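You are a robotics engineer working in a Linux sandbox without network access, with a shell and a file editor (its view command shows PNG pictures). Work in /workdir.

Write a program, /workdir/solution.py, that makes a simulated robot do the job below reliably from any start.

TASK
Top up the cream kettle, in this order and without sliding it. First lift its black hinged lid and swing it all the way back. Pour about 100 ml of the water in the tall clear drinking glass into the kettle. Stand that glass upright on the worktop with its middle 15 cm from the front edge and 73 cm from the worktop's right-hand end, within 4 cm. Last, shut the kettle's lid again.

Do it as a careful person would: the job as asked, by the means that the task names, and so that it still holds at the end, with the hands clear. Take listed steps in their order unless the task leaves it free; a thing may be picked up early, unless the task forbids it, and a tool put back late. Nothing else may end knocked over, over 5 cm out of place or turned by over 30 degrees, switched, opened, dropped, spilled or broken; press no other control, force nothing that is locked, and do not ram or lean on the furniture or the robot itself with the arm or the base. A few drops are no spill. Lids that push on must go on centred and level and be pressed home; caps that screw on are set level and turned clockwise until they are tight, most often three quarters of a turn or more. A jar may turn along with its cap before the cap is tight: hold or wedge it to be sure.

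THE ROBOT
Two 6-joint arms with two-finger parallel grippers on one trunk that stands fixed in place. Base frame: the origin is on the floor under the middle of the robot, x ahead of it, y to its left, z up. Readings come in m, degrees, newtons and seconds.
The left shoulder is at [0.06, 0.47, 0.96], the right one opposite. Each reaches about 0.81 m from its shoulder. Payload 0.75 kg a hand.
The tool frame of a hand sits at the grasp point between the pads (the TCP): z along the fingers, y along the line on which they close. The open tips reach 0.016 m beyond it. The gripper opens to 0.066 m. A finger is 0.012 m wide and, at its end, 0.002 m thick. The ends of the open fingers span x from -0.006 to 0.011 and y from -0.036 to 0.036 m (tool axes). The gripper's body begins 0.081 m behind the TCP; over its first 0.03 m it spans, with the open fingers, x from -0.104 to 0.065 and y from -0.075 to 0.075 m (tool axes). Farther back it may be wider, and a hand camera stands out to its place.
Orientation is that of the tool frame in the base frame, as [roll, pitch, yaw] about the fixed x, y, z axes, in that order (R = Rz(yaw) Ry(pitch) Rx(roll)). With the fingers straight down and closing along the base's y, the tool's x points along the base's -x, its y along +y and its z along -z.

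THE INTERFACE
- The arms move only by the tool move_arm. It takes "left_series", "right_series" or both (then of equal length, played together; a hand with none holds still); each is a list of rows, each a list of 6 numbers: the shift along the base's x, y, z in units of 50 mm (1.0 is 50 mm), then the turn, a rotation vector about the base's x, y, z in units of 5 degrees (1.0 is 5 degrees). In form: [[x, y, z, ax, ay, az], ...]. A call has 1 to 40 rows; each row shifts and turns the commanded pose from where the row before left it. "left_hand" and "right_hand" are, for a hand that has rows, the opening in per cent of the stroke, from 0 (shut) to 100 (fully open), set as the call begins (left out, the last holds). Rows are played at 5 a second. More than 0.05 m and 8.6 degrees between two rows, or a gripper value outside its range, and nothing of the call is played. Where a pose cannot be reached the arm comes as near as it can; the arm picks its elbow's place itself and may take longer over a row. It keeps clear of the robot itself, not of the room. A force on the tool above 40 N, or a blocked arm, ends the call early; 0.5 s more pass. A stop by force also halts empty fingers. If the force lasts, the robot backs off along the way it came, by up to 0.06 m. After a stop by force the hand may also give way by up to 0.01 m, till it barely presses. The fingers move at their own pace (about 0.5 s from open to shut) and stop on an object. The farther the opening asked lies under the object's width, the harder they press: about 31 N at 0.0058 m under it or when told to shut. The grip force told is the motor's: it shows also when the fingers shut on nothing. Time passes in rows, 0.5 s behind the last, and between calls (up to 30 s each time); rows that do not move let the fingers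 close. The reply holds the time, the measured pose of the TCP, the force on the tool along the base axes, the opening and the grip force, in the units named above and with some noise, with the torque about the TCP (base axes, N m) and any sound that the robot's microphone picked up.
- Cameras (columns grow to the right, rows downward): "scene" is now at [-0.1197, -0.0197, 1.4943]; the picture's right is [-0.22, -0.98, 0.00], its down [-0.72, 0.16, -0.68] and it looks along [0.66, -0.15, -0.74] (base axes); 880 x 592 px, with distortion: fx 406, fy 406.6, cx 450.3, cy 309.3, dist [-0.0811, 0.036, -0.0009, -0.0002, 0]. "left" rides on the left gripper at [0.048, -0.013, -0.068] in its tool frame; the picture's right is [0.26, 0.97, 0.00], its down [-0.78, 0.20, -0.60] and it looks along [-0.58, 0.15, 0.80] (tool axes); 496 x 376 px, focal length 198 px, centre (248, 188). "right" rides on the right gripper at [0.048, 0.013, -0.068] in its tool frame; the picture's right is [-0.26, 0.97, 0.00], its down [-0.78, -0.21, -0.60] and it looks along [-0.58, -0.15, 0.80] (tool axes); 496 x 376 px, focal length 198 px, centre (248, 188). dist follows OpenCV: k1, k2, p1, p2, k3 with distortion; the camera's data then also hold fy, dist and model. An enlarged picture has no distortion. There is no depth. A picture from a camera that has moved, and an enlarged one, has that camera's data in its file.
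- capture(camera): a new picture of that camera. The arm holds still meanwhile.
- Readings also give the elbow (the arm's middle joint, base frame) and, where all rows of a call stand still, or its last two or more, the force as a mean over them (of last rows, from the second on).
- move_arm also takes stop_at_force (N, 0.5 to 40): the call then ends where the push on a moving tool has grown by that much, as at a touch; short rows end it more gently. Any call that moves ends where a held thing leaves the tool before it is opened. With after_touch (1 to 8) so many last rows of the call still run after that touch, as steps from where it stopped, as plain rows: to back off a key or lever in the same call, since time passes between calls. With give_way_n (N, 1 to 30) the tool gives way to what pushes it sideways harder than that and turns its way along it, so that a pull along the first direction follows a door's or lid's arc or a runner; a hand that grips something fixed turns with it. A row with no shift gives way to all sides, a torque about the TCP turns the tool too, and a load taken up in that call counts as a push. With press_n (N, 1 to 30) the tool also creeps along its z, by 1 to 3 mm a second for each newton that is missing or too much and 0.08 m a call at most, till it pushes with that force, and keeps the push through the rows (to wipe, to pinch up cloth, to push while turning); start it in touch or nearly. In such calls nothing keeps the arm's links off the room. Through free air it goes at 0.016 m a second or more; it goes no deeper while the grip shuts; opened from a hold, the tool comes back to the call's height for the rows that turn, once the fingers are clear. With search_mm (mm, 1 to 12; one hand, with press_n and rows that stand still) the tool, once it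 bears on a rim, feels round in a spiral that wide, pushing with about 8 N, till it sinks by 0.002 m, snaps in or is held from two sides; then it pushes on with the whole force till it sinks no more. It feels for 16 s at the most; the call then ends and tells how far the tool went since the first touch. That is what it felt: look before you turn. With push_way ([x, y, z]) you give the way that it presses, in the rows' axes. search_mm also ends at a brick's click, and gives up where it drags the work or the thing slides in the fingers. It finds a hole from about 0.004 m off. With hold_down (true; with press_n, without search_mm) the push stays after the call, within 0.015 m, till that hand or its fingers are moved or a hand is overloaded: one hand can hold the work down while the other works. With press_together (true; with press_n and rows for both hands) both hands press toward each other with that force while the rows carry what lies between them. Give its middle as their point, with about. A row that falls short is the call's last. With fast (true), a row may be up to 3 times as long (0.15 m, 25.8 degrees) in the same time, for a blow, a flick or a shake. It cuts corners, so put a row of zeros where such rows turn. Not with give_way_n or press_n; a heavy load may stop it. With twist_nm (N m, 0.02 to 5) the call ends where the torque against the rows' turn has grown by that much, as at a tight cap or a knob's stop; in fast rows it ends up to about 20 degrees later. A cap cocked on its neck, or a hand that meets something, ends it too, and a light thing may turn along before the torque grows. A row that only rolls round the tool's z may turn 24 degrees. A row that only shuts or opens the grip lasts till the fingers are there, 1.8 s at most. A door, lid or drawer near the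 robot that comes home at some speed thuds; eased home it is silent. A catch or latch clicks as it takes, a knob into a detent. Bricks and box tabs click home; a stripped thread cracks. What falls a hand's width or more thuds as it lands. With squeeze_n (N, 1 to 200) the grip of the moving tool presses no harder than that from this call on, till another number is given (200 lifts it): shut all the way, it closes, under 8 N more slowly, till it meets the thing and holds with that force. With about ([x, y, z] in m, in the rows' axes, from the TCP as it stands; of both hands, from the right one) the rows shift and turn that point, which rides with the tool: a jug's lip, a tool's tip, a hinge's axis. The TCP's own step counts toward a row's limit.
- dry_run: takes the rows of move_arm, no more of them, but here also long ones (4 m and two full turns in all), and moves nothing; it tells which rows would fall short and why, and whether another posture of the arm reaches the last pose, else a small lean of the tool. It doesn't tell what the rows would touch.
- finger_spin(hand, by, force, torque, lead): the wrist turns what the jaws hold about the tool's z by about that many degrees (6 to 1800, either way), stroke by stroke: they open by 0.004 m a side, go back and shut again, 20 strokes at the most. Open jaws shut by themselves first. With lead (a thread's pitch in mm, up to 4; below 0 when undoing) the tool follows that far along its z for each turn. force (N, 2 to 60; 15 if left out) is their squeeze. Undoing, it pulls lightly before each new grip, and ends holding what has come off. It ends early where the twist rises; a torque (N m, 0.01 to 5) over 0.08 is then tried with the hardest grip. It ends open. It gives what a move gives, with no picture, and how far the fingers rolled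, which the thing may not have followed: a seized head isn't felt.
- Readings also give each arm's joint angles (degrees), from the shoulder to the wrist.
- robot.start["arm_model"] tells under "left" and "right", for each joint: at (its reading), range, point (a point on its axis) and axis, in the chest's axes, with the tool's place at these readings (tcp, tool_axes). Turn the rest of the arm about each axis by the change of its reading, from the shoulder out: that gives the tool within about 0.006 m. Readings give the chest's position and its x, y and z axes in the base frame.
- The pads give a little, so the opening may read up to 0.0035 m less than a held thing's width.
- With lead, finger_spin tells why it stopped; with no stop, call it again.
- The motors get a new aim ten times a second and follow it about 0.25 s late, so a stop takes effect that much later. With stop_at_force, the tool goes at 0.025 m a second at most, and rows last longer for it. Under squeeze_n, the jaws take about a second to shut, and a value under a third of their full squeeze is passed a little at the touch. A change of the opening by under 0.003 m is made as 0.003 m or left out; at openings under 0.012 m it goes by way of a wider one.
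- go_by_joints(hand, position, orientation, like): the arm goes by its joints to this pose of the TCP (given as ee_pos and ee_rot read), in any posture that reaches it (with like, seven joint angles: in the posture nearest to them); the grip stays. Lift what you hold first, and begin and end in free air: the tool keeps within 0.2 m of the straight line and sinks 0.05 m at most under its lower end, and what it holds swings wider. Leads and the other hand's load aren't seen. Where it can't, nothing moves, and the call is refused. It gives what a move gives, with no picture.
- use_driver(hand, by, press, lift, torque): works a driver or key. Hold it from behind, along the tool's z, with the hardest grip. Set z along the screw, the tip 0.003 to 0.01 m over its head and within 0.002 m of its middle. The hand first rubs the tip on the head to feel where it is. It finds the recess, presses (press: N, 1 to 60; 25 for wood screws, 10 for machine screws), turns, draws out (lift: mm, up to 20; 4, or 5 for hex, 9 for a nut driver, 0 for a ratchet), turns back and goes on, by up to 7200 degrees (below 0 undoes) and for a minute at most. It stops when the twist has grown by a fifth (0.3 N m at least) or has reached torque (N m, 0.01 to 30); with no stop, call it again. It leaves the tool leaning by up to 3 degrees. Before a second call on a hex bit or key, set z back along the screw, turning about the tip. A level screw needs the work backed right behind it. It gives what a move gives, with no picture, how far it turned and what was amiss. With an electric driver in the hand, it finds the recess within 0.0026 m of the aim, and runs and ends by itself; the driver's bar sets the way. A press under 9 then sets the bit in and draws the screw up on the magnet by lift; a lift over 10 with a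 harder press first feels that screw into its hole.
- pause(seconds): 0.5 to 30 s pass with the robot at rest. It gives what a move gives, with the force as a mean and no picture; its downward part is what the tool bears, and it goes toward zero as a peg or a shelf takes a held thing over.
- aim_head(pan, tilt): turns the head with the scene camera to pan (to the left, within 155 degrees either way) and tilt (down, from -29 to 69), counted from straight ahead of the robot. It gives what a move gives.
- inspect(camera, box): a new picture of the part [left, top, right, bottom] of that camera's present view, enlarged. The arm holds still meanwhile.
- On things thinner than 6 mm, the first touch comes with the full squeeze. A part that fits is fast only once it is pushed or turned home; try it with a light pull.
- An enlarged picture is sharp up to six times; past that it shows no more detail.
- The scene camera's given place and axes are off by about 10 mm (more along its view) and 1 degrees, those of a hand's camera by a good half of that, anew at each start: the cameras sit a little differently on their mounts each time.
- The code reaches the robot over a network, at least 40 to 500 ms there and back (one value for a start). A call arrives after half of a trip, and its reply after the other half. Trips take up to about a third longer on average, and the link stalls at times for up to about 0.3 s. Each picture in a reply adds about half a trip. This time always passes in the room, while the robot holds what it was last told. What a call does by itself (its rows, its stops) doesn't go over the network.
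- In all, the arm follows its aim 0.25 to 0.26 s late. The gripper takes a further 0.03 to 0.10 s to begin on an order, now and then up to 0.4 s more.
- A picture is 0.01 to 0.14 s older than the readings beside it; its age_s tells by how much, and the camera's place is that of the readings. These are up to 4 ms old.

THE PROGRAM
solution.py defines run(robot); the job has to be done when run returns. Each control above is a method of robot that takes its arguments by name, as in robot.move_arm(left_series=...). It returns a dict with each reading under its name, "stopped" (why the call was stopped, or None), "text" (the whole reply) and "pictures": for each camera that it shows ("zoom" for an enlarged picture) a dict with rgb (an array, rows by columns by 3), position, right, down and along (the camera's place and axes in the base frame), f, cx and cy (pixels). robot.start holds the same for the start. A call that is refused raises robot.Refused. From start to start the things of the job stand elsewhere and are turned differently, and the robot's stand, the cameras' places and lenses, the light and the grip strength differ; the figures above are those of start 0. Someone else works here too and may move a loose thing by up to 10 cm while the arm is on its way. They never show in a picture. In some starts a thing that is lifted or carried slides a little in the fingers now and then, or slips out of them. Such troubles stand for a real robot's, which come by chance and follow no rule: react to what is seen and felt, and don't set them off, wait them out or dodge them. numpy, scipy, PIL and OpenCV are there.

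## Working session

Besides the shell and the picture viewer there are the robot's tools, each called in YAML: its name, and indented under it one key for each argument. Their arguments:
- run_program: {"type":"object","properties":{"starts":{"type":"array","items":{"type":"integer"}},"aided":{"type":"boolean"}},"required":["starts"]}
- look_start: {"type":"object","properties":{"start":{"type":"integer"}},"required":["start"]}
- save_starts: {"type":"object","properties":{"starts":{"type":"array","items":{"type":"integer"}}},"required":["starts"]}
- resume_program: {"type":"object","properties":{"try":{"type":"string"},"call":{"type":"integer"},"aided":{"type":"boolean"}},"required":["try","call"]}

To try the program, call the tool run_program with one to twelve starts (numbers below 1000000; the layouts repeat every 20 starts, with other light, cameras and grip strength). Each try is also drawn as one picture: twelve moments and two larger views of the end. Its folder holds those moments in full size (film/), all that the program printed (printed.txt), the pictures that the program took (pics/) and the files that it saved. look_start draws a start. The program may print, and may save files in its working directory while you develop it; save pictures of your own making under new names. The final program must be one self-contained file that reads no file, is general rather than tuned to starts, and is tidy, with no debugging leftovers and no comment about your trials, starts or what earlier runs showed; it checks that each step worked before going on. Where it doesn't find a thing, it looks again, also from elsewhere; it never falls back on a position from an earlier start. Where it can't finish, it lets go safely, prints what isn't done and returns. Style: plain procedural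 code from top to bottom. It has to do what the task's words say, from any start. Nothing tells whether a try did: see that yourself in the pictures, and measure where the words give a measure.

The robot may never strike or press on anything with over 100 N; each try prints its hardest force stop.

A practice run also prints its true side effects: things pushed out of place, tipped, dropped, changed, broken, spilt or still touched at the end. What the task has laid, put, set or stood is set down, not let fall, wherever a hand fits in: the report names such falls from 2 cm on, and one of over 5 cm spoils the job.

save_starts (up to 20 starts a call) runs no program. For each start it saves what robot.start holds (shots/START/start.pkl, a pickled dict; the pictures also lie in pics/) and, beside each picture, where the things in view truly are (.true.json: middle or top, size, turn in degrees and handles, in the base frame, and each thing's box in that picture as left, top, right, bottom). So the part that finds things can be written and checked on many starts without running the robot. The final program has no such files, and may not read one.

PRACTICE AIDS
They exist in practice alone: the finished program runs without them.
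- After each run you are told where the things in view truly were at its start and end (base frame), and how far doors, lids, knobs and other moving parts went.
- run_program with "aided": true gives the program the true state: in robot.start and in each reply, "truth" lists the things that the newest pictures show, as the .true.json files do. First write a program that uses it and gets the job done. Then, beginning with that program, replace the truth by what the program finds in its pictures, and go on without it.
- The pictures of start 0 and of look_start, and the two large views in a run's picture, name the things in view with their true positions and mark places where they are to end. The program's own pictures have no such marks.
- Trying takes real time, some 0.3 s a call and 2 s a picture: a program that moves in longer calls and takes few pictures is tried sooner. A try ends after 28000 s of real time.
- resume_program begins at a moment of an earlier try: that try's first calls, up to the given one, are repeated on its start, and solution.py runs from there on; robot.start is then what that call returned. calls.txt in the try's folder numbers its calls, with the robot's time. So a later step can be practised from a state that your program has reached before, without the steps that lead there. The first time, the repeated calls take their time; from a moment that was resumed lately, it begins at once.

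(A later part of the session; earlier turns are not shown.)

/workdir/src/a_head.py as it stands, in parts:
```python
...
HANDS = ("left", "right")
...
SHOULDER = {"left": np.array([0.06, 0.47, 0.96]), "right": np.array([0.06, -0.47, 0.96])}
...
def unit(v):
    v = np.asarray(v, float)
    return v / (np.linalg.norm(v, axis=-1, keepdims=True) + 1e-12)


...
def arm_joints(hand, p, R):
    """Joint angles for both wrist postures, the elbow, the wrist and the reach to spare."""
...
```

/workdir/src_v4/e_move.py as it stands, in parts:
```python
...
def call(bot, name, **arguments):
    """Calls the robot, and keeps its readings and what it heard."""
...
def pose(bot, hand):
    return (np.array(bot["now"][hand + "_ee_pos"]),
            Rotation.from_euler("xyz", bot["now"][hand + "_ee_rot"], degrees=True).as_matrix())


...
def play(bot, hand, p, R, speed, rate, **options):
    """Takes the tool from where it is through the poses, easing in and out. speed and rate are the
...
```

run_program:
  starts: [148,149,150,151,152,153,154,155,156,157,158,159]

```text
start 148: the program ran to its end; ended at 265 s after 140 calls; force stops 0; side effects: none; picture: runs/037_start148/film.png
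truly, at the start (base frame, m): kettle lid middle [0.407, -0.102, 1.109], turned to -0.0 degrees (shut 0.0, open 82.0); tall glass middle [0.474, -0.349, 0.985], turned 32.0 degrees; kettle middle [0.433, -0.093, 1.008], turned 20.0 degrees; deep worktop top [0.67, 0.07, 0.91], turned -90.0 degrees; dirty teaspoon middle [0.6, 0.29, 0.917], turned -78.0 degrees
truly, at the end (base frame, m): kettle lid middle [0.409, -0.102, 1.109], turned to -0.0 degrees (shut 0.0, open 82.0); tall glass middle [0.442, 0.102, 0.985], turned 70.0 degrees; kettle middle [0.435, -0.092, 1.008], turned 22.0 degrees; deep worktop top [0.67, 0.07, 0.91], turned -90.0 degrees
truly, parts that move: kettle lid turns from 0 (shut) to 82 (open) degrees: -0 at the start, -0 to 82 on the way, -0 at the end; tea drawer slides from 0 (shut) to 400 (open) mm: 0 at the start, 0 to 0 on the way, 0 at the end; kettle switch turns from 0 (shut) to 14 (open) degrees: 0 at the start, 0 to 0 on the way, 0 at the end
Done: 105 ml poured.

start 149: the program ran to its end; ended at 335 s after 179 calls; force stops 0; side effects: none; picture: runs/037_start149/film.png
truly, at the start (base frame, m): kettle lid middle [0.352, -0.121, 1.109], turned to -0.0 degrees (shut 0.0, open 82.0); tall glass middle [0.337, -0.304, 0.985], turned 91.0 degrees; kettle middle [0.379, -0.113, 1.008], turned 19.0 degrees; deep worktop top [0.62, 0.12, 0.91], turned -90.0 degrees; dirty teaspoon middle [0.55, 0.34, 0.917], turned -78.0 degrees; dirty cereal bowl middle [0.652, 0.482, 0.95], turned -90.0 degrees; dirty side plate middle [0.655, 0.485, 0.92], turned -50.0 degrees; dish towel middle [0.645, -0.372, 0.914], its own corners [[0.511, -0.21, 0.913], [0.521, -0.544, 0.913], [0.779, -0.533, 0.913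], [0.767, -0.199, 0.914]], 99% lying open; cutlery drawer middle [0.443, 0.534, 0.748], slid to 0.0 (shut 0.0, open 0.4); dirty mug middle [0.665, 0.325, 0.957], turned -140.0 degrees
truly, at the end (base frame, m): kettle lid middle [0.352, -0.122, 1.109], turned to -0.0 degrees (shut 0.0, open 82.0); tall glass middle [0.395, 0.152, 0.985], turned 97.0 degrees; kettle middle [0.379, -0.113, 1.008], turned 20.0 degrees; deep worktop top [0.62, 0.12, 0.91], turned -90.0 degrees
truly, parts that move: kettle lid turns from 0 (shut) to 82 (open) degrees: -0 at the start, -0 to 82 on the way, -0 at the end; cutlery drawer slides from 0 (shut) to 400 (open) mm: 0 at the start, 0 to 0 on the way, 0 at the end; tea drawer slides from 0 (shut) to 400 (open) mm: 0 at the start, 0 to 0 on the way, 0 at the end; kettle switch turns from 0 (shut) to 14 (open) degrees: 0 at the start, 0 to 0 on the way, 0 at the end
Done: 103 ml poured.

start 150: the program ran to its end; ended at 240 s after 135 calls; force stops 0; side effects: none; picture: runs/037_start150/film.png
truly, at the start (base frame, m): kettle lid middle [0.39, -0.022, 1.109], turned to -0.0 degrees (shut 0.0, open 82.0); tall glass middle [0.356, -0.307, 0.985], turned -4.0 degrees; kettle middle [0.372, -0.001, 1.008], turned 133.0 degrees; deep worktop top [0.62, 0.17, 0.91], turned -90.0 degrees; dirty teaspoon middle [0.55, 0.39, 0.917], turned -78.0 degrees; dirty cereal bowl middle [0.652, 0.532, 0.95], turned -90.0 degrees; dirty side plate middle [0.655, 0.535, 0.92], turned -50.0 degrees; dirty mug middle [0.665, 0.375, 0.957], turned -140.0 degrees; dish towel middle [0.645, -0.322, 0.914], its own corners [[0.511, -0.16, 0.913], [0.521, -0.494, 0.913], [0.779, -0.483, 0.913], [0.767, -0.149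, 0.914]], 99% lying open; cutlery drawer middle [0.443, 0.584, 0.748], slid to 0.0 (shut 0.0, open 0.4)
truly, at the end (base frame, m): kettle lid middle [0.391, -0.022, 1.109], turned to -0.0 degrees (shut 0.0, open 82.0); tall glass middle [0.388, 0.198, 0.985], turned 59.0 degrees; kettle middle [0.372, -0.001, 1.008], turned 133.0 degrees; deep worktop top [0.62, 0.17, 0.91], turned -90.0 degrees; kettle switch middle [0.427, 0.082, 0.932], turned to 0.0 degrees (shut 0.0, open 14.0); dirty teaspoon middle [0.55, 0.39, 0.917], turned -78.0 degrees
truly, parts that move: kettle lid turns from 0 (shut) to 82 (open) degrees: -0 at the start, -0 to 82 on the way, -0 at the end; cutlery drawer slides from 0 (shut) to 400 (open) mm: 0 at the start, 0 to 0 on the way, 0 at the end; kettle switch turns from 0 (shut) to 14 (open) degrees: -0 at the start, -0 to -0 on the way, 0 at the end; tea drawer slides from 0 (shut) to 400 (open) mm: 0 at the start, 0 to 0 on the way, 0 at the end
Done: 108 ml poured.

start 151: the program ran to its end; ended at 243 s after 136 calls; force stops 0; side effects: none; picture: runs/037_start151/film.png
truly, at the start (base frame, m): kettle lid middle [0.429, 0.046, 1.109], turned to -0.0 degrees (shut 0.0, open 82.0); tall glass middle [0.396, -0.256, 0.985], turned 114.0 degrees; kettle middle [0.421, 0.019, 1.008], turned -104.0 degrees; deep worktop top [0.62, 0.17, 0.91], turned -90.0 degrees; dirty teaspoon middle [0.55, 0.39, 0.917], turned -78.0 degrees; dirty cereal bowl middle [0.652, 0.532, 0.95], turned -90.0 degrees; dirty side plate middle [0.655, 0.535, 0.92], turned -50.0 degrees; dirty mug middle [0.665, 0.375, 0.957], turned -140.0 degrees; dish towel middle [0.645, -0.322, 0.914], its own corners [[0.511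, -0.16, 0.913], [0.521, -0.494, 0.913], [0.779, -0.483, 0.913], [0.767, -0.149, 0.914]], 99% lying open; cutlery drawer middle [0.443, 0.584, 0.748], slid to 0.0 (shut 0.0, open 0.4)
truly, at the end (base frame, m): kettle lid middle [0.431, 0.047, 1.109], turned to -0.0 degrees (shut 0.0, open 82.0); tall glass middle [0.4, 0.194, 0.985], turned 171.0 degrees; kettle middle [0.423, 0.02, 1.008], turned -105.0 degrees; deep worktop top [0.62, 0.17, 0.91], turned -90.0 degrees
truly, parts that move: kettle lid turns from 0 (shut) to 82 (open) degrees: -0 at the start, -0 to 82 on the way, -0 at the end; cutlery drawer slides from 0 (shut) to 400 (open) mm: 0 at the start, 0 to 0 on the way, 0 at the end; kettle switch turns from 0 (shut) to 14 (open) degrees: -0 at the start, -0 to -0 on the way, 0 at the end; tea drawer slides from 0 (shut) to 400 (open) mm: 0 at the start, 0 to 0 on the way, 0 at the end
Done: 98 ml poured.

start 152: the program ran to its end; ended at 278 s after 162 calls; force stops 0; side effects: none; picture: runs/037_start152/film.png
truly, at the start (base frame, m): kettle lid middle [0.486, -0.086, 1.109], turned to -0.0 degrees (shut 0.0, open 82.0); tall glass middle [0.527, -0.349, 0.985], turned 56.0 degrees; kettle middle [0.492, -0.058, 1.008], turned 79.0 degrees; deep worktop top [0.72, 0.12, 0.91], turned -90.0 degrees
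truly, at the end (base frame, m): kettle lid middle [0.488, -0.084, 1.109], turned to -0.0 degrees (shut 0.0, open 82.0); tall glass middle [0.493, 0.153, 0.985], turned 111.0 degrees; kettle middle [0.493, -0.056, 1.008], turned 80.0 degrees; deep worktop top [0.72, 0.12, 0.91], turned -90.0 degrees
truly, parts that move: kettle lid turns from 0 (shut) to 82 (open) degrees: -0 at the start, -0 to 82 on the way, -0 at the end; tea drawer slides from 0 (shut) to 400 (open) mm: 0 at the start, 0 to 0 on the way, 0 at the end; kettle switch turns from 0 (shut) to 14 (open) degrees: 0 at the start, 0 to 0 on the way, 0 at the end; kitchen scale tare button slides from 0 (shut) to 2 (open) mm: -0 at the start, -0 to -0 on the way, -0 at the end; cutlery drawer slides from 0 (shut) to 400 (open) mm: 0 at the start, 0 to 0 on the way, 0 at the end
Done: 105 ml poured.

start 153: the program ran to its end; ended at 271 s after 132 calls; force stops 0; side effects: none; picture: runs/037_start153/film.png
truly, at the start (base frame, m): kettle lid middle [0.451, 0.044, 1.109], turned to -0.0 degrees (shut 0.0, open 82.0); tall glass middle [0.413, -0.167, 0.985], turned 175.0 degrees; kettle middle [0.425, 0.033, 1.008], turned -156.0 degrees; deep worktop top [0.62, 0.17, 0.91], turned -90.0 degrees; dirty teaspoon middle [0.55, 0.39, 0.917], turned -78.0 degrees; dirty cereal bowl middle [0.652, 0.532, 0.95], turned -90.0 degrees; kettle switch middle [0.364, 0.112, 0.932], turned to -0.0 degrees (shut 0.0, open 14.0); dirty side plate middle [0.655, 0.535, 0.92], turned -50.0 degrees; dirty mug middle [0.665, 0.375, 0.957], turned -140.0 degrees; cutlery drawer middle [0.443, 0.584, 0.748], slid to 0.0 (shut 0.0, open 0.4); dish towel middle [0.645, -0.322, 0.914],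 its own corners [[0.511, -0.16, 0.913], [0.521, -0.494, 0.913], [0.779, -0.483, 0.913], [0.767, -0.149, 0.914]], 99% lying open
truly, at the end (base frame, m): kettle lid middle [0.45, 0.044, 1.109], turned to -0.0 degrees (shut 0.0, open 82.0); tall glass middle [0.39, 0.198, 0.985], turned -138.0 degrees; kettle middle [0.424, 0.033, 1.008], turned -157.0 degrees; deep worktop top [0.62, 0.17, 0.91], turned -90.0 degrees; dirty cereal bowl middle [0.652, 0.532, 0.95], turned -90.0 degrees; dirty teaspoon middle [0.55, 0.39, 0.917], turned -78.0 degrees; dirty side plate middle [0.655, 0.535, 0.92], turned -50.0 degrees
truly, parts that move: kettle lid turns from 0 (shut) to 82 (open) degrees: -0 at the start, -0 to 82 on the way, -0 at the end; kettle switch turns from 0 (shut) to 14 (open) degrees: -0 at the start, -0 to -0 on the way, 0 at the end; cutlery drawer slides from 0 (shut) to 400 (open) mm: 0 at the start, 0 to 0 on the way, 0 at the end; tea drawer slides from 0 (shut) to 400 (open) mm: 0 at the start, 0 to 0 on the way, 0 at the end
Done: 117 ml poured.

start 154: the program ran to its end; ended at 374 s after 193 calls; force stops 2, the hardest at 40 N; side effects: none; picture: runs/037_start154/film.png
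truly, at the start (base frame, m): kettle lid middle [0.47, -0.05, 1.109], turned to -0.0 degrees (shut 0.0, open 82.0); tall glass middle [0.437, -0.324, 0.985], turned 154.0 degrees; kettle middle [0.468, -0.022, 1.008], turned 96.0 degrees; deep worktop top [0.67, 0.17, 0.91], turned -90.0 degrees; dirty teaspoon middle [0.6, 0.39, 0.917], turned -78.0 degrees
truly, at the end (base frame, m): kettle lid middle [0.473, -0.047, 1.109], turned to -0.0 degrees (shut 0.0, open 82.0); tall glass middle [0.441, 0.2, 0.985], turned -179.0 degrees; kettle middle [0.47, -0.019, 1.008], turned 99.0 degrees; deep worktop top [0.67, 0.17, 0.91], turned -90.0 degrees
truly, parts that move: kettle lid turns from 0 (shut) to 82 (open) degrees: -0 at the start, -0 to 82 on the way, -0 at the end; kettle switch turns from 0 (shut) to 14 (open) degrees: -0 at the start, -0 to -0 on the way, 0 at the end; tea drawer slides from 0 (shut) to 400 (open) mm: 0 at the start, 0 to 0 on the way, 0 at the end; kitchen scale tare button slides from 0 (shut) to 2 (open) mm: -0 at the start, -0 to -0 on the way, -0 at the end
Trying again: the left arm was stopped: stopped in row 4 (left hand): the force on the tool passed its limit at 40 N (the readings are from after the stop); the commanded pose is now the measured one.
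Trying again: the left arm was stopped: stopped in row 4 (left hand): the force on the tool passed its limit at 40 N (the readings are from after the stop); the commanded pose is now the measured one.
Done: 102 ml poured.

start 155: the program ran to its end; ended at 275 s after 129 calls; force stops 0; side effects: none; picture: runs/037_start155/film.png
truly, at the start (base frame, m): kettle lid middle [0.529, -0.014, 1.109], turned to -0.0 degrees (shut 0.0, open 82.0); tall glass middle [0.431, -0.24, 0.985], turned -126.0 degrees; kettle middle [0.522, 0.013, 1.008], turned 104.0 degrees; deep worktop top [0.72, 0.17, 0.91], turned -90.0 degrees; dirty teaspoon middle [0.65, 0.39, 0.917], turned -78.0 degrees
truly, at the end (base frame, m): kettle lid middle [0.531, -0.012, 1.109], turned to -0.0 degrees (shut 0.0, open 82.0); tall glass middle [0.494, 0.199, 0.985], turned -86.0 degrees; kettle middle [0.524, 0.015, 1.008], turned 106.0 degrees; deep worktop top [0.72, 0.17, 0.91], turned -90.0 degrees
truly, parts that move: kettle lid turns from 0 (shut) to 82 (open) degrees: -0 at the start, -0 to 82 on the way, -0 at the end; kettle switch turns from 0 (shut) to 14 (open) degrees: -0 at the start, -0 to -0 on the way, 0 at the end; tea drawer slides from 0 (shut) to 400 (open) mm: 0 at the start, 0 to 0 on the way, 0 at the end
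Done: 108 ml poured.

start 156: the program ran to its end; ended at 320 s after 160 calls; force stops 0; side effects: none; picture: runs/037_start156/film.png
truly, at the start (base frame, m): kettle lid middle [0.538, -0.007, 1.109], turned to -0.0 degrees (shut 0.0, open 82.0); tall glass middle [0.507, -0.236, 0.985], turned -1.0 degrees; kettle middle [0.515, -0.023, 1.008], turned -142.0 degrees; deep worktop top [0.72, 0.12, 0.91], turned -90.0 degrees
truly, at the end (base frame, m): kettle lid middle [0.538, -0.009, 1.109], turned to -0.0 degrees (shut 0.0, open 82.0); tall glass middle [0.493, 0.146, 0.985], turned 55.0 degrees; kettle middle [0.515, -0.025, 1.008], turned -144.0 degrees; deep worktop top [0.72, 0.12, 0.91], turned -90.0 degrees
truly, parts that move: kettle lid turns from 0 (shut) to 82 (open) degrees: -0 at the start, -0 to 82 on the way, -0 at the end; kettle switch turns from 0 (shut) to 14 (open) degrees: -0 at the start, -0 to -0 on the way, 0 at the end; tea drawer slides from 0 (shut) to 400 (open) mm: 0 at the start, 0 to 0 on the way, 0 at the end; cutlery drawer slides from 0 (shut) to 400 (open) mm: 0 at the start, 0 to 0 on the way, 0 at the end
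Trying again: the glass has slid in the fingers.
Done: 93 ml poured.

start 157: the program ran to its end; ended at 261 s after 128 calls; force stops 0; side effects: none; picture: runs/037_start157/film.png
truly, at the start (base frame, m): kettle lid middle [0.551, -0.072, 1.109], turned to -0.0 degrees (shut 0.0, open 82.0); tall glass middle [0.479, -0.24, 0.985], turned -89.0 degrees; kettle middle [0.532, -0.052, 1.008], turned 135.0 degrees; deep worktop top [0.72, 0.12, 0.91], turned -90.0 degrees
truly, at the end (base frame, m): kettle lid middle [0.551, -0.072, 1.109], turned to -0.0 degrees (shut 0.0, open 82.0); tall glass middle [0.491, 0.146, 0.985], turned -57.0 degrees; kettle middle [0.532, -0.052, 1.008], turned 135.0 degrees; deep worktop top [0.72, 0.12, 0.91], turned -90.0 degrees
truly, parts that move: kettle lid turns from 0 (shut) to 82 (open) degrees: -0 at the start, -0 to 82 on the way, -0 at the end; kettle switch turns from 0 (shut) to 14 (open) degrees: -0 at the start, -0 to -0 on the way, 0 at the end; tea drawer slides from 0 (shut) to 400 (open) mm: 0 at the start, 0 to 0 on the way, 0 at the end; kitchen scale tare button slides from 0 (shut) to 2 (open) mm: -0 at the start, -0 to -0 on the way, -0 at the end
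Done: 98 ml poured.

start 158: the program ran to its end; ended at 264 s after 131 calls; force stops 0; side effects: none; picture: runs/037_start158/film.png
truly, at the start (base frame, m): kettle lid middle [0.368, -0.029, 1.109], turned to -0.0 degrees (shut 0.0, open 82.0); tall glass middle [0.395, -0.234, 0.985], turned -166.0 degrees; kettle middle [0.379, -0.003, 1.008], turned 68.0 degrees; deep worktop top [0.62, 0.17, 0.91], turned -90.0 degrees; dirty teaspoon middle [0.55, 0.39, 0.917], turned -78.0 degrees; dirty cereal bowl middle [0.652, 0.532, 0.95], turned -90.0 degrees; dirty side plate middle [0.655, 0.535, 0.92], turned -50.0 degrees; dirty mug middle [0.665, 0.375, 0.957], turned -140.0 degrees; cutlery drawer middle [0.443, 0.584, 0.748], slid to 0.0 (shut 0.0, open 0.4); dish towel middle [0.645, -0.322, 0.914], its own corners [[0.511, -0.16, 0.913], [0.521, -0.494, 0.913], [0.779, -0.483, 0.913], [0.767, -0.149, 0.914]], 99% lying open
truly, at the end (base frame, m): kettle lid middle [0.368, -0.029, 1.109], turned to -0.0 degrees (shut 0.0, open 82.0); tall glass middle [0.393, 0.201, 0.985], turned -119.0 degrees; kettle middle [0.379, -0.003, 1.008], turned 69.0 degrees; deep worktop top [0.62, 0.17, 0.91], turned -90.0 degrees; dirty cereal bowl middle [0.652, 0.532, 0.95], turned -90.0 degrees; dirty teaspoon middle [0.55, 0.39, 0.917], turned -78.0 degrees
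truly, parts that move: kettle lid turns from 0 (shut) to 82 (open) degrees: -0 at the start, -0 to 82 on the way, -0 at the end; cutlery drawer slides from 0 (shut) to 400 (open) mm: 0 at the start, 0 to 0 on the way, 0 at the end; tea drawer slides from 0 (shut) to 400 (open) mm: 0 at the start, 0 to 0 on the way, 0 at the end; kettle switch turns from 0 (shut) to 14 (open) degrees: 0 at the start, 0 to 0 on the way, 0 at the end
Done: 100 ml poured.

start 159: the program ran to its end; ended at 275 s after 168 calls; force stops 0; side effects: none; picture: runs/037_start159/film.png
truly, at the start (base frame, m): kettle lid middle [0.453, -0.033, 1.109], turned to -0.0 degrees (shut 0.0, open 82.0); tall glass middle [0.463, -0.306, 0.985], turned 67.0 degrees; kettle middle [0.45, -0.061, 1.008], turned -95.0 degrees; deep worktop top [0.72, 0.12, 0.91], turned -90.0 degrees
truly, at the end (base frame, m): kettle lid middle [0.453, -0.034, 1.109], turned to -0.0 degrees (shut 0.0, open 82.0); tall glass middle [0.489, 0.149, 0.985], turned 130.0 degrees; kettle middle [0.45, -0.062, 1.008], turned -96.0 degrees; deep worktop top [0.72, 0.12, 0.91], turned -90.0 degrees
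truly, parts that move: kettle lid turns from 0 (shut) to 82 (open) degrees: -0 at the start, -0 to 82 on the way, -0 at the end; kettle switch turns from 0 (shut) to 14 (open) degrees: -0 at the start, -0 to -0 on the way, 0 at the end; tea drawer slides from 0 (shut) to 400 (open) mm: 0 at the start, 0 to 0 on the way, 0 at the end; cutlery drawer slides from 0 (shut) to 400 (open) mm: 0 at the start, 0 to 0 on the way, 0 at the end
Trying again: the glass has slid in the fingers.
Trying again: the kettle is not as it was.
Done: 100 ml poured.
```

```bash
cd /workdir
python3 - <<'EOF'
import glob
from PIL import Image, ImageDraw
ims=[]
for s in range(148,160):
    z=sorted(glob.glob(f'runs/037_start{s}/pics/*_zoom.png'))
    a,b,c=[Image.open(f).convert('RGB').resize((200,200)) for f in (z[1],z[-1],z[-2])]
    im=Image.new('RGB',(600,200)); [im.paste(p,(200*k,0)) for k,p in enumerate((a,b,c))]
    ImageDraw.Draw(im).text((3,3),str(s),fill=(255,255,0)); ims.append(im)
W=Image.new('RGB',(1800,800))
for k,im in enumerate(ims): W.paste(im,(600*(k%3),200*(k//3)))
W.save('pics/ends037.png')
EOF
for s in 154 159; do echo $s; awk '{printf "%s:%s:%s ", $1,$2,substr($4,1,4)}' runs/037_start$s/calls.txt | cut -d' ' -f44-; echo; done
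```

```text
154
44:84.6:insp 45:89.0:move 46:91.4:go_b 47:95.1:move 48:95.3:capt 49:100.1:move 50:101.5:move 51:101.7:capt 52:103.4:move 53:103.7:capt 54:106.2:move 55:107.9:move 56:108.2:capt 57:109.8:insp 58:112.2:move 59:115.7:move 60:115.9:capt 61:118.9:move 62:119.1:capt 63:123.7:move 64:123.9:capt 65:125.6:insp 66:126.0:insp 67:130.2:move 68:136.6:move 69:139.3:paus 70:144.4:move 71:144.6:capt 72:150.5:move 73:150.7:capt 74:154.8:move 75:155.1:capt 76:156.7:move 77:156.9:capt 78:157.4:insp 79:159.2:move 80:159.4:insp 81:162.0:move 82:164.5:move 83:166.2:move 84:169.0:move 85:173.2:move 86:173.5:capt 87:174.0:insp 88:175.4:capt 89:176.2:insp 90:178.2:move 91:180.9:go_b 92:187.6:move 93:187.8:capt 94:192.6:move 95:194.1:move 96:194.4:capt 97:196.1:move 98:196.4:capt 99:198.9:move 100:200.6:move 101:200.9:capt 102:201.4:insp 103:203.7:move 104:206.8:move 105:207.0:capt 106:209.1:move 107:209.3:capt 108:209.9:insp 109:211.6:move 110:211.8:insp 111:214.6:move 112:216.0:move 113:217.7:move 114:220.5:move 115:227.8:move 116:228.0:capt 117:228.5:insp 118:230.2:capt 119:231.0:insp 120:233.0:move 121:240.1:move 122:240.3:capt 123:245.2:move 124:245.4:capt 125:246.1:capt 126:248.6:move 127:249.9:move 128:251.7:move 129:251.9:capt 130:253.7:insp 131:256.0:move 132:259.1:move 133:259.4:capt 134:262.8:move 135:263.1:capt 136:263.6:insp 137:265.1:move 138:265.4:insp 139:268.2:move 140:270.9:move 141:272.5:move 142:275.3:move 143:282.4:move 144:282.6:capt 145:283.1:insp 146:284.7:capt 147:285.5:insp 148:287.5:move 149:294.4:move 150:294.6:capt 151:299.5:move 152:300.9:move 153:302.2:move 154:303.6:move 155:303.8:capt 156:305.6:move 157:305.8:capt 158:308.4:move 159:309.7:move 160:311.5:move 161:311.7:capt 162:313.4:insp 163:315.8:move 164:319.6:move 165:319.8:capt 166:324.0:move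 167:324.3:capt 168:327.3:move 169:327.5:capt 170:329.1:move 171:329.4:capt 172:329.9:insp 173:331.7:move 174:331.9:insp 175:334.5:move 176:336.6:move 177:338.4:move 178:341.1:move 179:346.8:move 180:347.0:capt 181:347.5:insp 182:349.2:capt 183:350.0:insp 184:352.2:move 185:354.7:go_b 186:359.6:move 187:359.9:insp 188:365.3:move 189:371.0:move 190:371.3:capt 191:371.8:insp 192:373.4:capt 193:374.2:insp 

159
44:73.1:insp 45:77.2:move 46:79.2:go_b 47:83.9:move 48:84.0:capt 49:88.0:move 50:89.2:move 51:90.4:move 52:90.4:capt 53:90.7:capt 54:92.9:move 55:94.5:move 56:94.5:capt 57:94.8:insp 58:97.3:move 59:101.0:move 60:101.0:capt 61:102.5:capt 62:104.2:move 63:104.3:capt 64:104.5:insp 65:106.0:move 66:106.1:insp 67:108.2:move 68:110.2:move 69:112.0:move 70:114.5:move 71:120.1:move 72:120.2:capt 73:120.4:insp 74:121.7:capt 75:122.1:insp 76:126.2:move 77:131.4:move 78:131.4:capt 79:135.5:move 80:136.6:move 81:136.7:capt 82:138.2:move 83:138.2:capt 84:140.5:move 85:141.6:move 86:143.2:move 87:143.2:capt 88:143.5:insp 89:145.5:move 90:149.2:move 91:149.2:capt 92:151.6:move 93:151.7:capt 94:155.7:move 95:155.7:capt 96:157.2:insp 97:157.3:insp 98:157.6:capt 99:160.4:move 100:160.5:capt 101:162.7:move 102:162.7:capt 103:164.1:insp 104:165.6:move 105:165.6:insp 106:167.7:move 107:169.4:move 108:171.0:move 109:173.5:move 110:180.4:move 111:180.5:capt 112:180.7:insp 113:181.8:capt 114:182.3:insp 115:186.5:move 116:188.9:go_b 117:192.8:move 118:192.9:capt 119:197.1:move 120:197.1:capt 121:198.6:move 122:199.8:move 123:200.9:move 124:202.1:move 125:202.1:capt 126:204.4:move 127:205.9:move 128:206.0:capt 129:206.2:insp 130:208.3:move 131:211.2:move 132:211.2:capt 133:212.7:move 134:212.8:capt 135:215.2:move 136:215.2:capt 137:215.5:insp 138:215.6:insp 139:220.0:move 140:225.6:move 141:228.1:paus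 142:233.1:move 143:233.2:capt 144:235.4:move 145:235.5:capt 146:237.7:move 147:237.7:capt 148:238.0:insp 149:239.4:move 150:239.5:insp 151:241.7:move 152:244.1:move 153:245.6:move 154:248.2:move 155:252.9:move 156:252.9:capt 157:253.2:insp 158:254.5:capt 159:255.1:insp 160:257.0:move 161:262.0:move 162:262.1:insp 163:267.3:move 164:272.6:move 165:272.6:capt 166:272.8:insp 167:274.2:capt 168:274.7:insp 
```

View /workdir/pics/ends037.png

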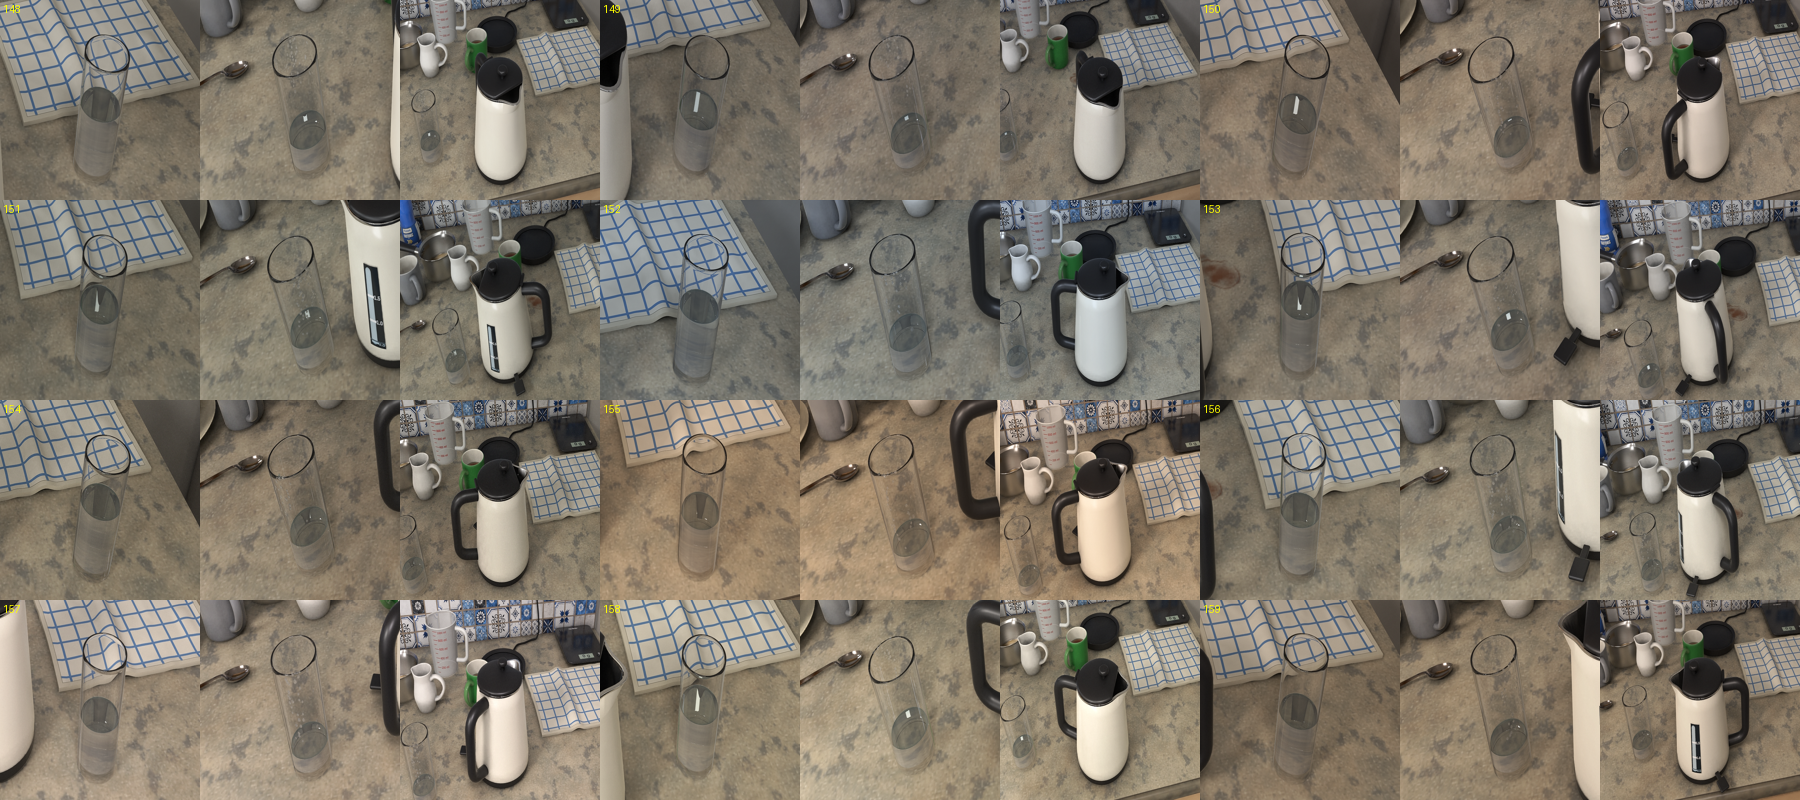

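View /workdir/runs/037_start154/film.png

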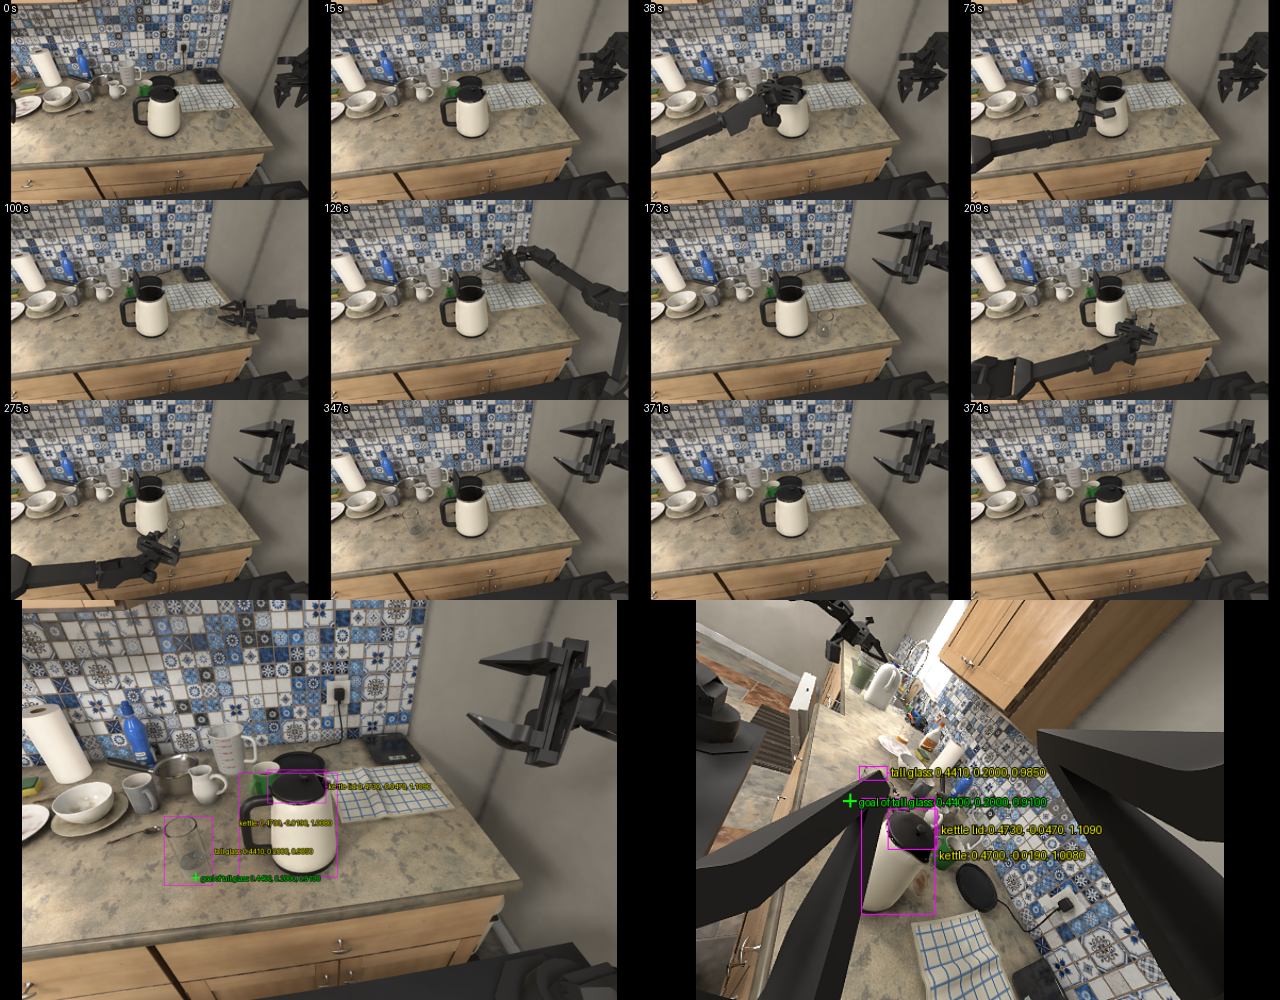

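View /workdir/runs/037_start159/film.png

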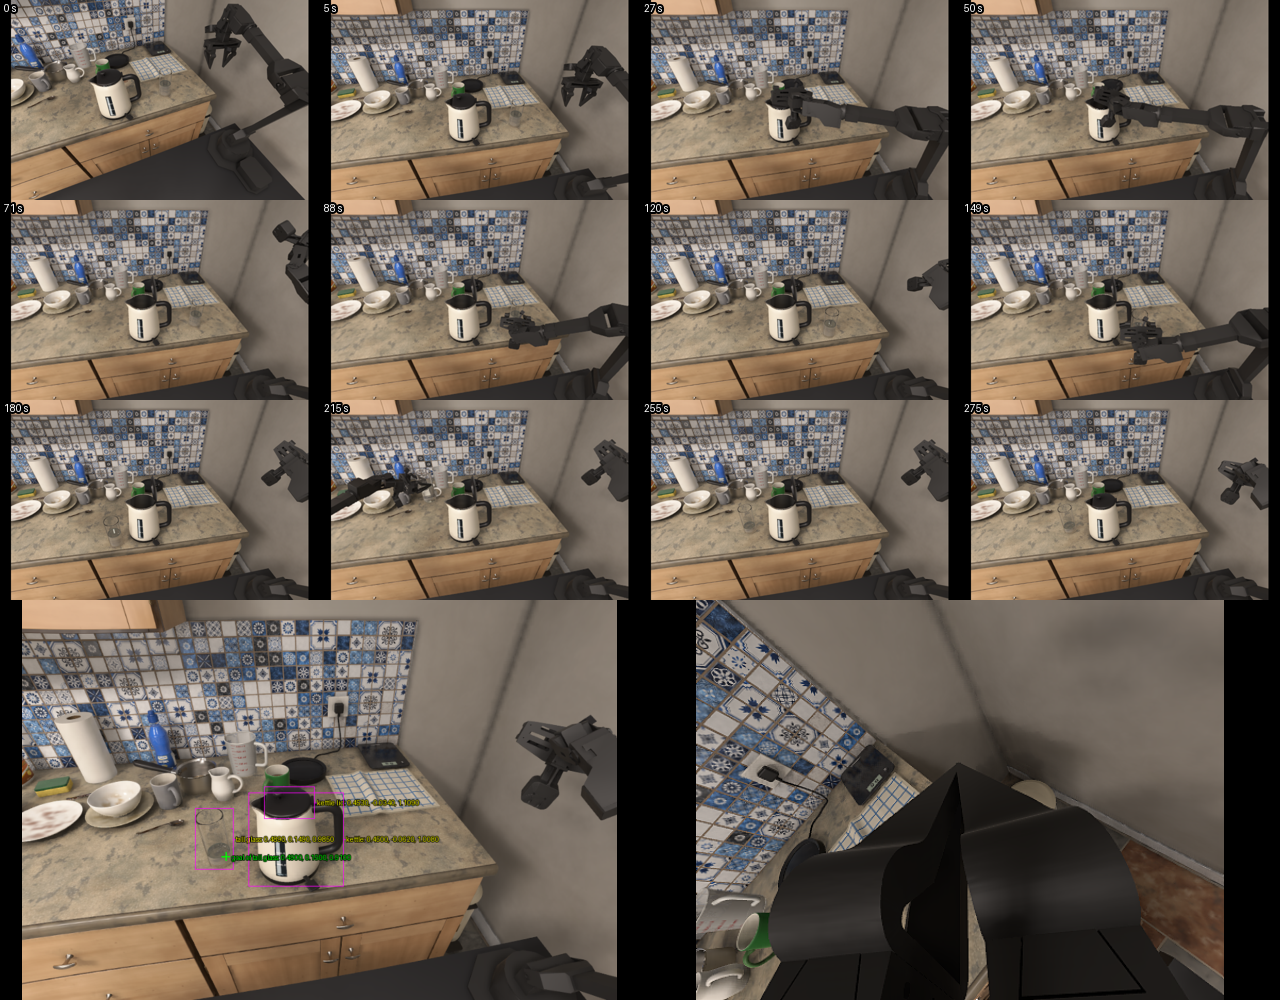

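```bash
cd /workdir; ls runs/037_start159/pics/*_zoom.png | tr '\n' ' '; cat src/a_head.py src/b_plan.py src/c_vision.py src/d_find.py src/e_move.py > solution.py; cat >> solution.py <<'EOF'

def dbg(*a,pic=None): pass
def dbg_move(*a): pass
def run(robot):
    bot = {"robot": robot, "now": robot.start, "heard": "", "head": np.zeros(6), "grip": None, "play": {h: np.zeros(6) for h in HANDS}}
    h='left'; np.set_printoptions(suppress=True,precision=3)
    def truth():
        r=robot.capture(camera="scene")
        print('   ',[(t['name'],t['centre'],t['yaw']) for t in r['truth'] if t['name'] in ('kettle','tall glass')])
    truth()
    p0,R=pose(bot,h); p0=p0+Z*.02; inward=unit((SHOULDER[h]-arm_joints(h,p0,R)[2])*[1,1,0])
    print('spare',arm_joints(h,p0,R)[3],'inward',inward)
    for speed in (0.02,0.02,0.012,0.012,0.006,0.006,0.003,0.02):
        for _ in range(2): play(bot,h,p0,R,0.003,2.0)
        sp=arm_joints(h,*pose(bot,h))[3]; f0=np.array(bot['now'][h+'_ft_force'])
        st=play(bot,h,p0+inward*0.07-X*0.02,R,speed,6.0)
        print(speed,'spare',round(sp*1000),'F0',f0,'F',bot['now'][h+'_ft_force'],st and st[:20])
    truth()
    raise SystemError
EOF
```

```text
runs/037_start159/pics/008_zoom.png runs/037_start159/pics/010_zoom.png runs/037_start159/pics/015_zoom.png runs/037_start159/pics/053_zoom.png runs/037_start159/pics/055_zoom.png runs/037_start159/pics/071_zoom.png runs/037_start159/pics/079_zoom.png runs/037_start159/pics/081_zoom.png runs/037_start159/pics/090_zoom.png runs/037_start159/pics/092_zoom.png runs/037_start159/pics/107_zoom.png runs/037_start159/pics/116_zoom.png runs/037_start159/pics/118_zoom.png runs/037_start159/pics/124_zoom.png runs/037_start159/pics/127_zoom.png runs/037_start159/pics/135_zoom.png runs/037_start159/pics/137_zoom.png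 runs/037_start159/pics/154_zoom.png runs/037_start159/pics/163_zoom.png runs/037_start159/pics/164_zoom.png runs/037_start159/pics/175_zoom.png runs/037_start159/pics/177_zoom.png runs/037_start159/pics/185_zoom.png runs/037_start159/pics/187_zoom.png runs/037_start159/pics/190_zoom.png runs/037_start159/pics/195_zoom.png runs/037_start159/pics/197_zoom.png 
```

resume_program:
  try: "037_start154"
  call: 103
  aided: true

```text
start 154: the program crashed; ended at 257 s after 26 calls; force stops 8, the hardest at 40 N; side effects: shelf highball glass is still touched; picture: runs/038_start154/film.png
truly, at the start (base frame, m): kettle lid middle [0.47, -0.05, 1.109], turned to -0.0 degrees (shut 0.0, open 82.0); tall glass middle [0.437, -0.324, 0.985], turned 154.0 degrees; kettle middle [0.468, -0.022, 1.008], turned 96.0 degrees; deep worktop top [0.67, 0.17, 0.91], turned -90.0 degrees; dirty teaspoon middle [0.6, 0.39, 0.917], turned -78.0 degrees
truly, at the end (base frame, m): kettle lid middle [0.466, 0.002, 1.166], turned to 81.8 degrees (shut 0.0, open 82.0); tall glass middle [0.363, -0.178, 0.988], turned 167.0 degrees; kettle middle [0.47, -0.019, 1.008], turned 99.0 degrees; deep worktop top [0.67, 0.17, 0.91], turned -90.0 degrees; kettle switch middle [0.561, 0.02, 0.932], turned to 0.0 degrees (shut 0.0, open 14.0); tea drawer middle [0.49, -0.111, 0.747], slid to 0.0 (shut 0.0, open 0.4); dish towel middle [0.695, -0.322, 0.914], its own corners [[0.561, -0.16, 0.913], [0.571, -0.494, 0.913], [0.829, -0.483, 0.913], [0.817, -0.149, 0.914]], 99% lying open; tea mug middle [0.715, 0.04, 0.957], turned 140.0 degrees
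truly, parts that move: kettle lid turns from 0 (shut) to 82 (open) degrees: -0 at the start, -0 to 82 on the way, 81.8 at the end; kettle switch turns from 0 (shut) to 14 (open) degrees: -0 at the start, -0 to -0 on the way, 0 at the end; tea drawer slides from 0 (shut) to 400 (open) mm: 0 at the start, 0 to 0 on the way, 0 at the end; kitchen scale tare button slides from 0 (shut) to 2 (open) mm: -0 at the start, -0 to -0 on the way, -0 at the end
    [('tall glass', [0.369, -0.183, 0.999], 168.0), ('kettle', [0.47, -0.019, 1.008], 99.0)]
spare 0.038457888227314996 inward [-0.304  0.953 -0.   ]
0.02 spare 38 F0 [  8.2 -29.2  -7. ] F [-7.5, 24.5, -2.6] stopped in row 3 (le
0.02 spare 39 F0 [  6.1 -24.7  -5.2] F [-6.6, 24.0, -4.4] stopped in row 3 (le
0.012 spare 38 F0 [  7.5 -28.6  -4.7] F [-6.4, 25.3, -3.4] stopped in row 3 (le
0.012 spare 39 F0 [  6.3 -24.5  -3.8] F [-6.1, 23.8, -4.1] stopped in row 4 (le
0.006 spare 39 F0 [  9.4 -30.7  -6.2] F [-6.9, 24.8, -3.6] stopped in row 4 (le
0.006 spare 39 F0 [  7.8 -29.5  -5.4] F [-7.4, 23.8, -3.7] stopped in row 4 (le
0.003 spare 40 F0 [  6.3 -21.6  -3.5] F [-5.0, 24.0, -3.2] stopped in row 6 (le
0.02 spare 38 F0 [  6.8 -22.7  -2.8] F [-7.2, 26.8, -3.2] stopped in row 3 (le
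    [('tall glass', [0.363, -0.178, 0.988], 167.0), ('kettle', [0.47, -0.019, 1.008], 99.0)]
Traceback (most recent call last):
  File "solution.py", line 1207, in run
    raise SystemError
SystemError
```

```bash
cd /workdir; cat src/a_head.py src/b_plan.py src/c_vision.py src/d_find.py src/e_move.py > solution.py; cat >> solution.py <<'EOF'

def dbg(*a,pic=None): pass
def dbg_move(*a): pass
def run(robot):
    bot = {"robot": robot, "now": robot.start, "heard": "", "head": np.zeros(6), "grip": None, "play": {h: np.zeros(6) for h in HANDS}}
    h='left'; np.set_printoptions(suppress=True,precision=3)
    p0,R=pose(bot,h); p0=p0+Z*.025; inward=unit((SHOULDER[h]-arm_joints(h,p0,R)[2])*[1,1,0])
    F=lambda:round(float(np.array(bot['now'][h+'_ft_force'])@inward))
    S=lambda:round(float(1000*arm_joints(h,*pose(bot,h))[3]))
    def out():
        log=[]
        for _ in range(2): st=play(bot,h,p0,R,0.003,2.0); log.append((F(),S(),st and st[11:17]))
        return log
    print('again after a stop',out())
    for _ in range(2): st=play(bot,h,p0+inward*0.05-X*.015,R,0.02,6.0); print('   ',F(),S(),st and st[11:17])
    for step,n in ((0.001,8),(0.002,5),(0.003,4)):
        print('steps',step,out()); log=[]
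        for _ in range(n):
            st=call(bot,'move_arm',left_series=[[*(inward*step/.05),0,0,0]])['stopped']; log.append((F(),S(),st and st[11:17]))
        print('   ',log)
        st=call(bot,'move_arm',left_series=[[*(inward*.015/.05),0,0,0]]*3)['stopped']; print('    then',F(),S(),st and st[11:17])
        bot['play'][h]=np.array([0,-1,1,0,0,0.])
    print('no lead',out())
    st=call(bot,'move_arm',left_series=[[*(inward*.003/.05),0,0,0]]*10)['stopped']; print('    then',F(),S(),st and st[11:17])
    raise SystemError
EOF
python3 dev/sheet.py 3 500 runs/037_start159/pics/{116,118,164}_zoom.png
```

```text
(no output)
```

resume_program:
  try: "037_start154"
  call: 103
  aided: true

```text
start 154: the program crashed; ended at 263 s after 33 calls; force stops 5, the hardest at 40 N; side effects: shelf highball glass is still touched; picture: runs/039_start154/film.png
truly, at the start (base frame, m): kettle lid middle [0.47, -0.05, 1.109], turned to -0.0 degrees (shut 0.0, open 82.0); tall glass middle [0.437, -0.324, 0.985], turned 154.0 degrees; kettle middle [0.468, -0.022, 1.008], turned 96.0 degrees; deep worktop top [0.67, 0.17, 0.91], turned -90.0 degrees; dirty teaspoon middle [0.6, 0.39, 0.917], turned -78.0 degrees
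truly, at the end (base frame, m): kettle lid middle [0.466, 0.002, 1.166], turned to 81.8 degrees (shut 0.0, open 82.0); tall glass middle [0.361, -0.158, 0.994], turned 168.0 degrees; kettle middle [0.47, -0.019, 1.008], turned 99.0 degrees; deep worktop top [0.67, 0.17, 0.91], turned -90.0 degrees; kettle switch middle [0.561, 0.02, 0.932], turned to 0.0 degrees (shut 0.0, open 14.0); tea drawer middle [0.49, -0.111, 0.747], slid to 0.0 (shut 0.0, open 0.4); dish towel middle [0.695, -0.322, 0.914], its own corners [[0.561, -0.16, 0.913], [0.571, -0.494, 0.913], [0.829, -0.483, 0.913], [0.817, -0.149, 0.914]], 99% lying open; tea mug middle [0.715, 0.04, 0.957], turned 140.0 degrees
truly, parts that move: kettle lid turns from 0 (shut) to 82 (open) degrees: -0 at the start, -0 to 81.8 on the way, 81.8 at the end; kettle switch turns from 0 (shut) to 14 (open) degrees: 0 at the start, 0 to 0 on the way, 0 at the end; tea drawer slides from 0 (shut) to 400 (open) mm: 0 at the start, 0 to 0 on the way, 0 at the end
again after a stop [(0, 33, None), (-38, 37, None)]
    23 40 row 2 
    24 52 row 4 
steps 0.001 [(26, 33, None), (-28, 35, None)]
    [(-30, 36, None), (-34, 38, None), (-36, 39, None), (-35, 39, None), (-37, 40, None), (-36, 42, None), (7, 42, 'row 1 '), (-3, 42, None)]
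    then -25 83 None
steps 0.002 [(26, 40, None), (27, 37, None)]
    [(-12, 38, None), (-14, 38, None), (-19, 40, None), (-23, 42, None), (-26, 44, None)]
    then 25 58 row 3 
steps 0.003 [(28, 34, None), (-28, 35, None)]
    [(19, 38, 'row 1 '), (-16, 39, None), (-29, 42, None), (-30, 45, None)]
    then -25 88 None
no lead [(15, 38, None), (7, 38, None)]
    then -30 65 None
Traceback (most recent call last):
  File "solution.py", line 1213, in run
    raise SystemError
SystemError
```

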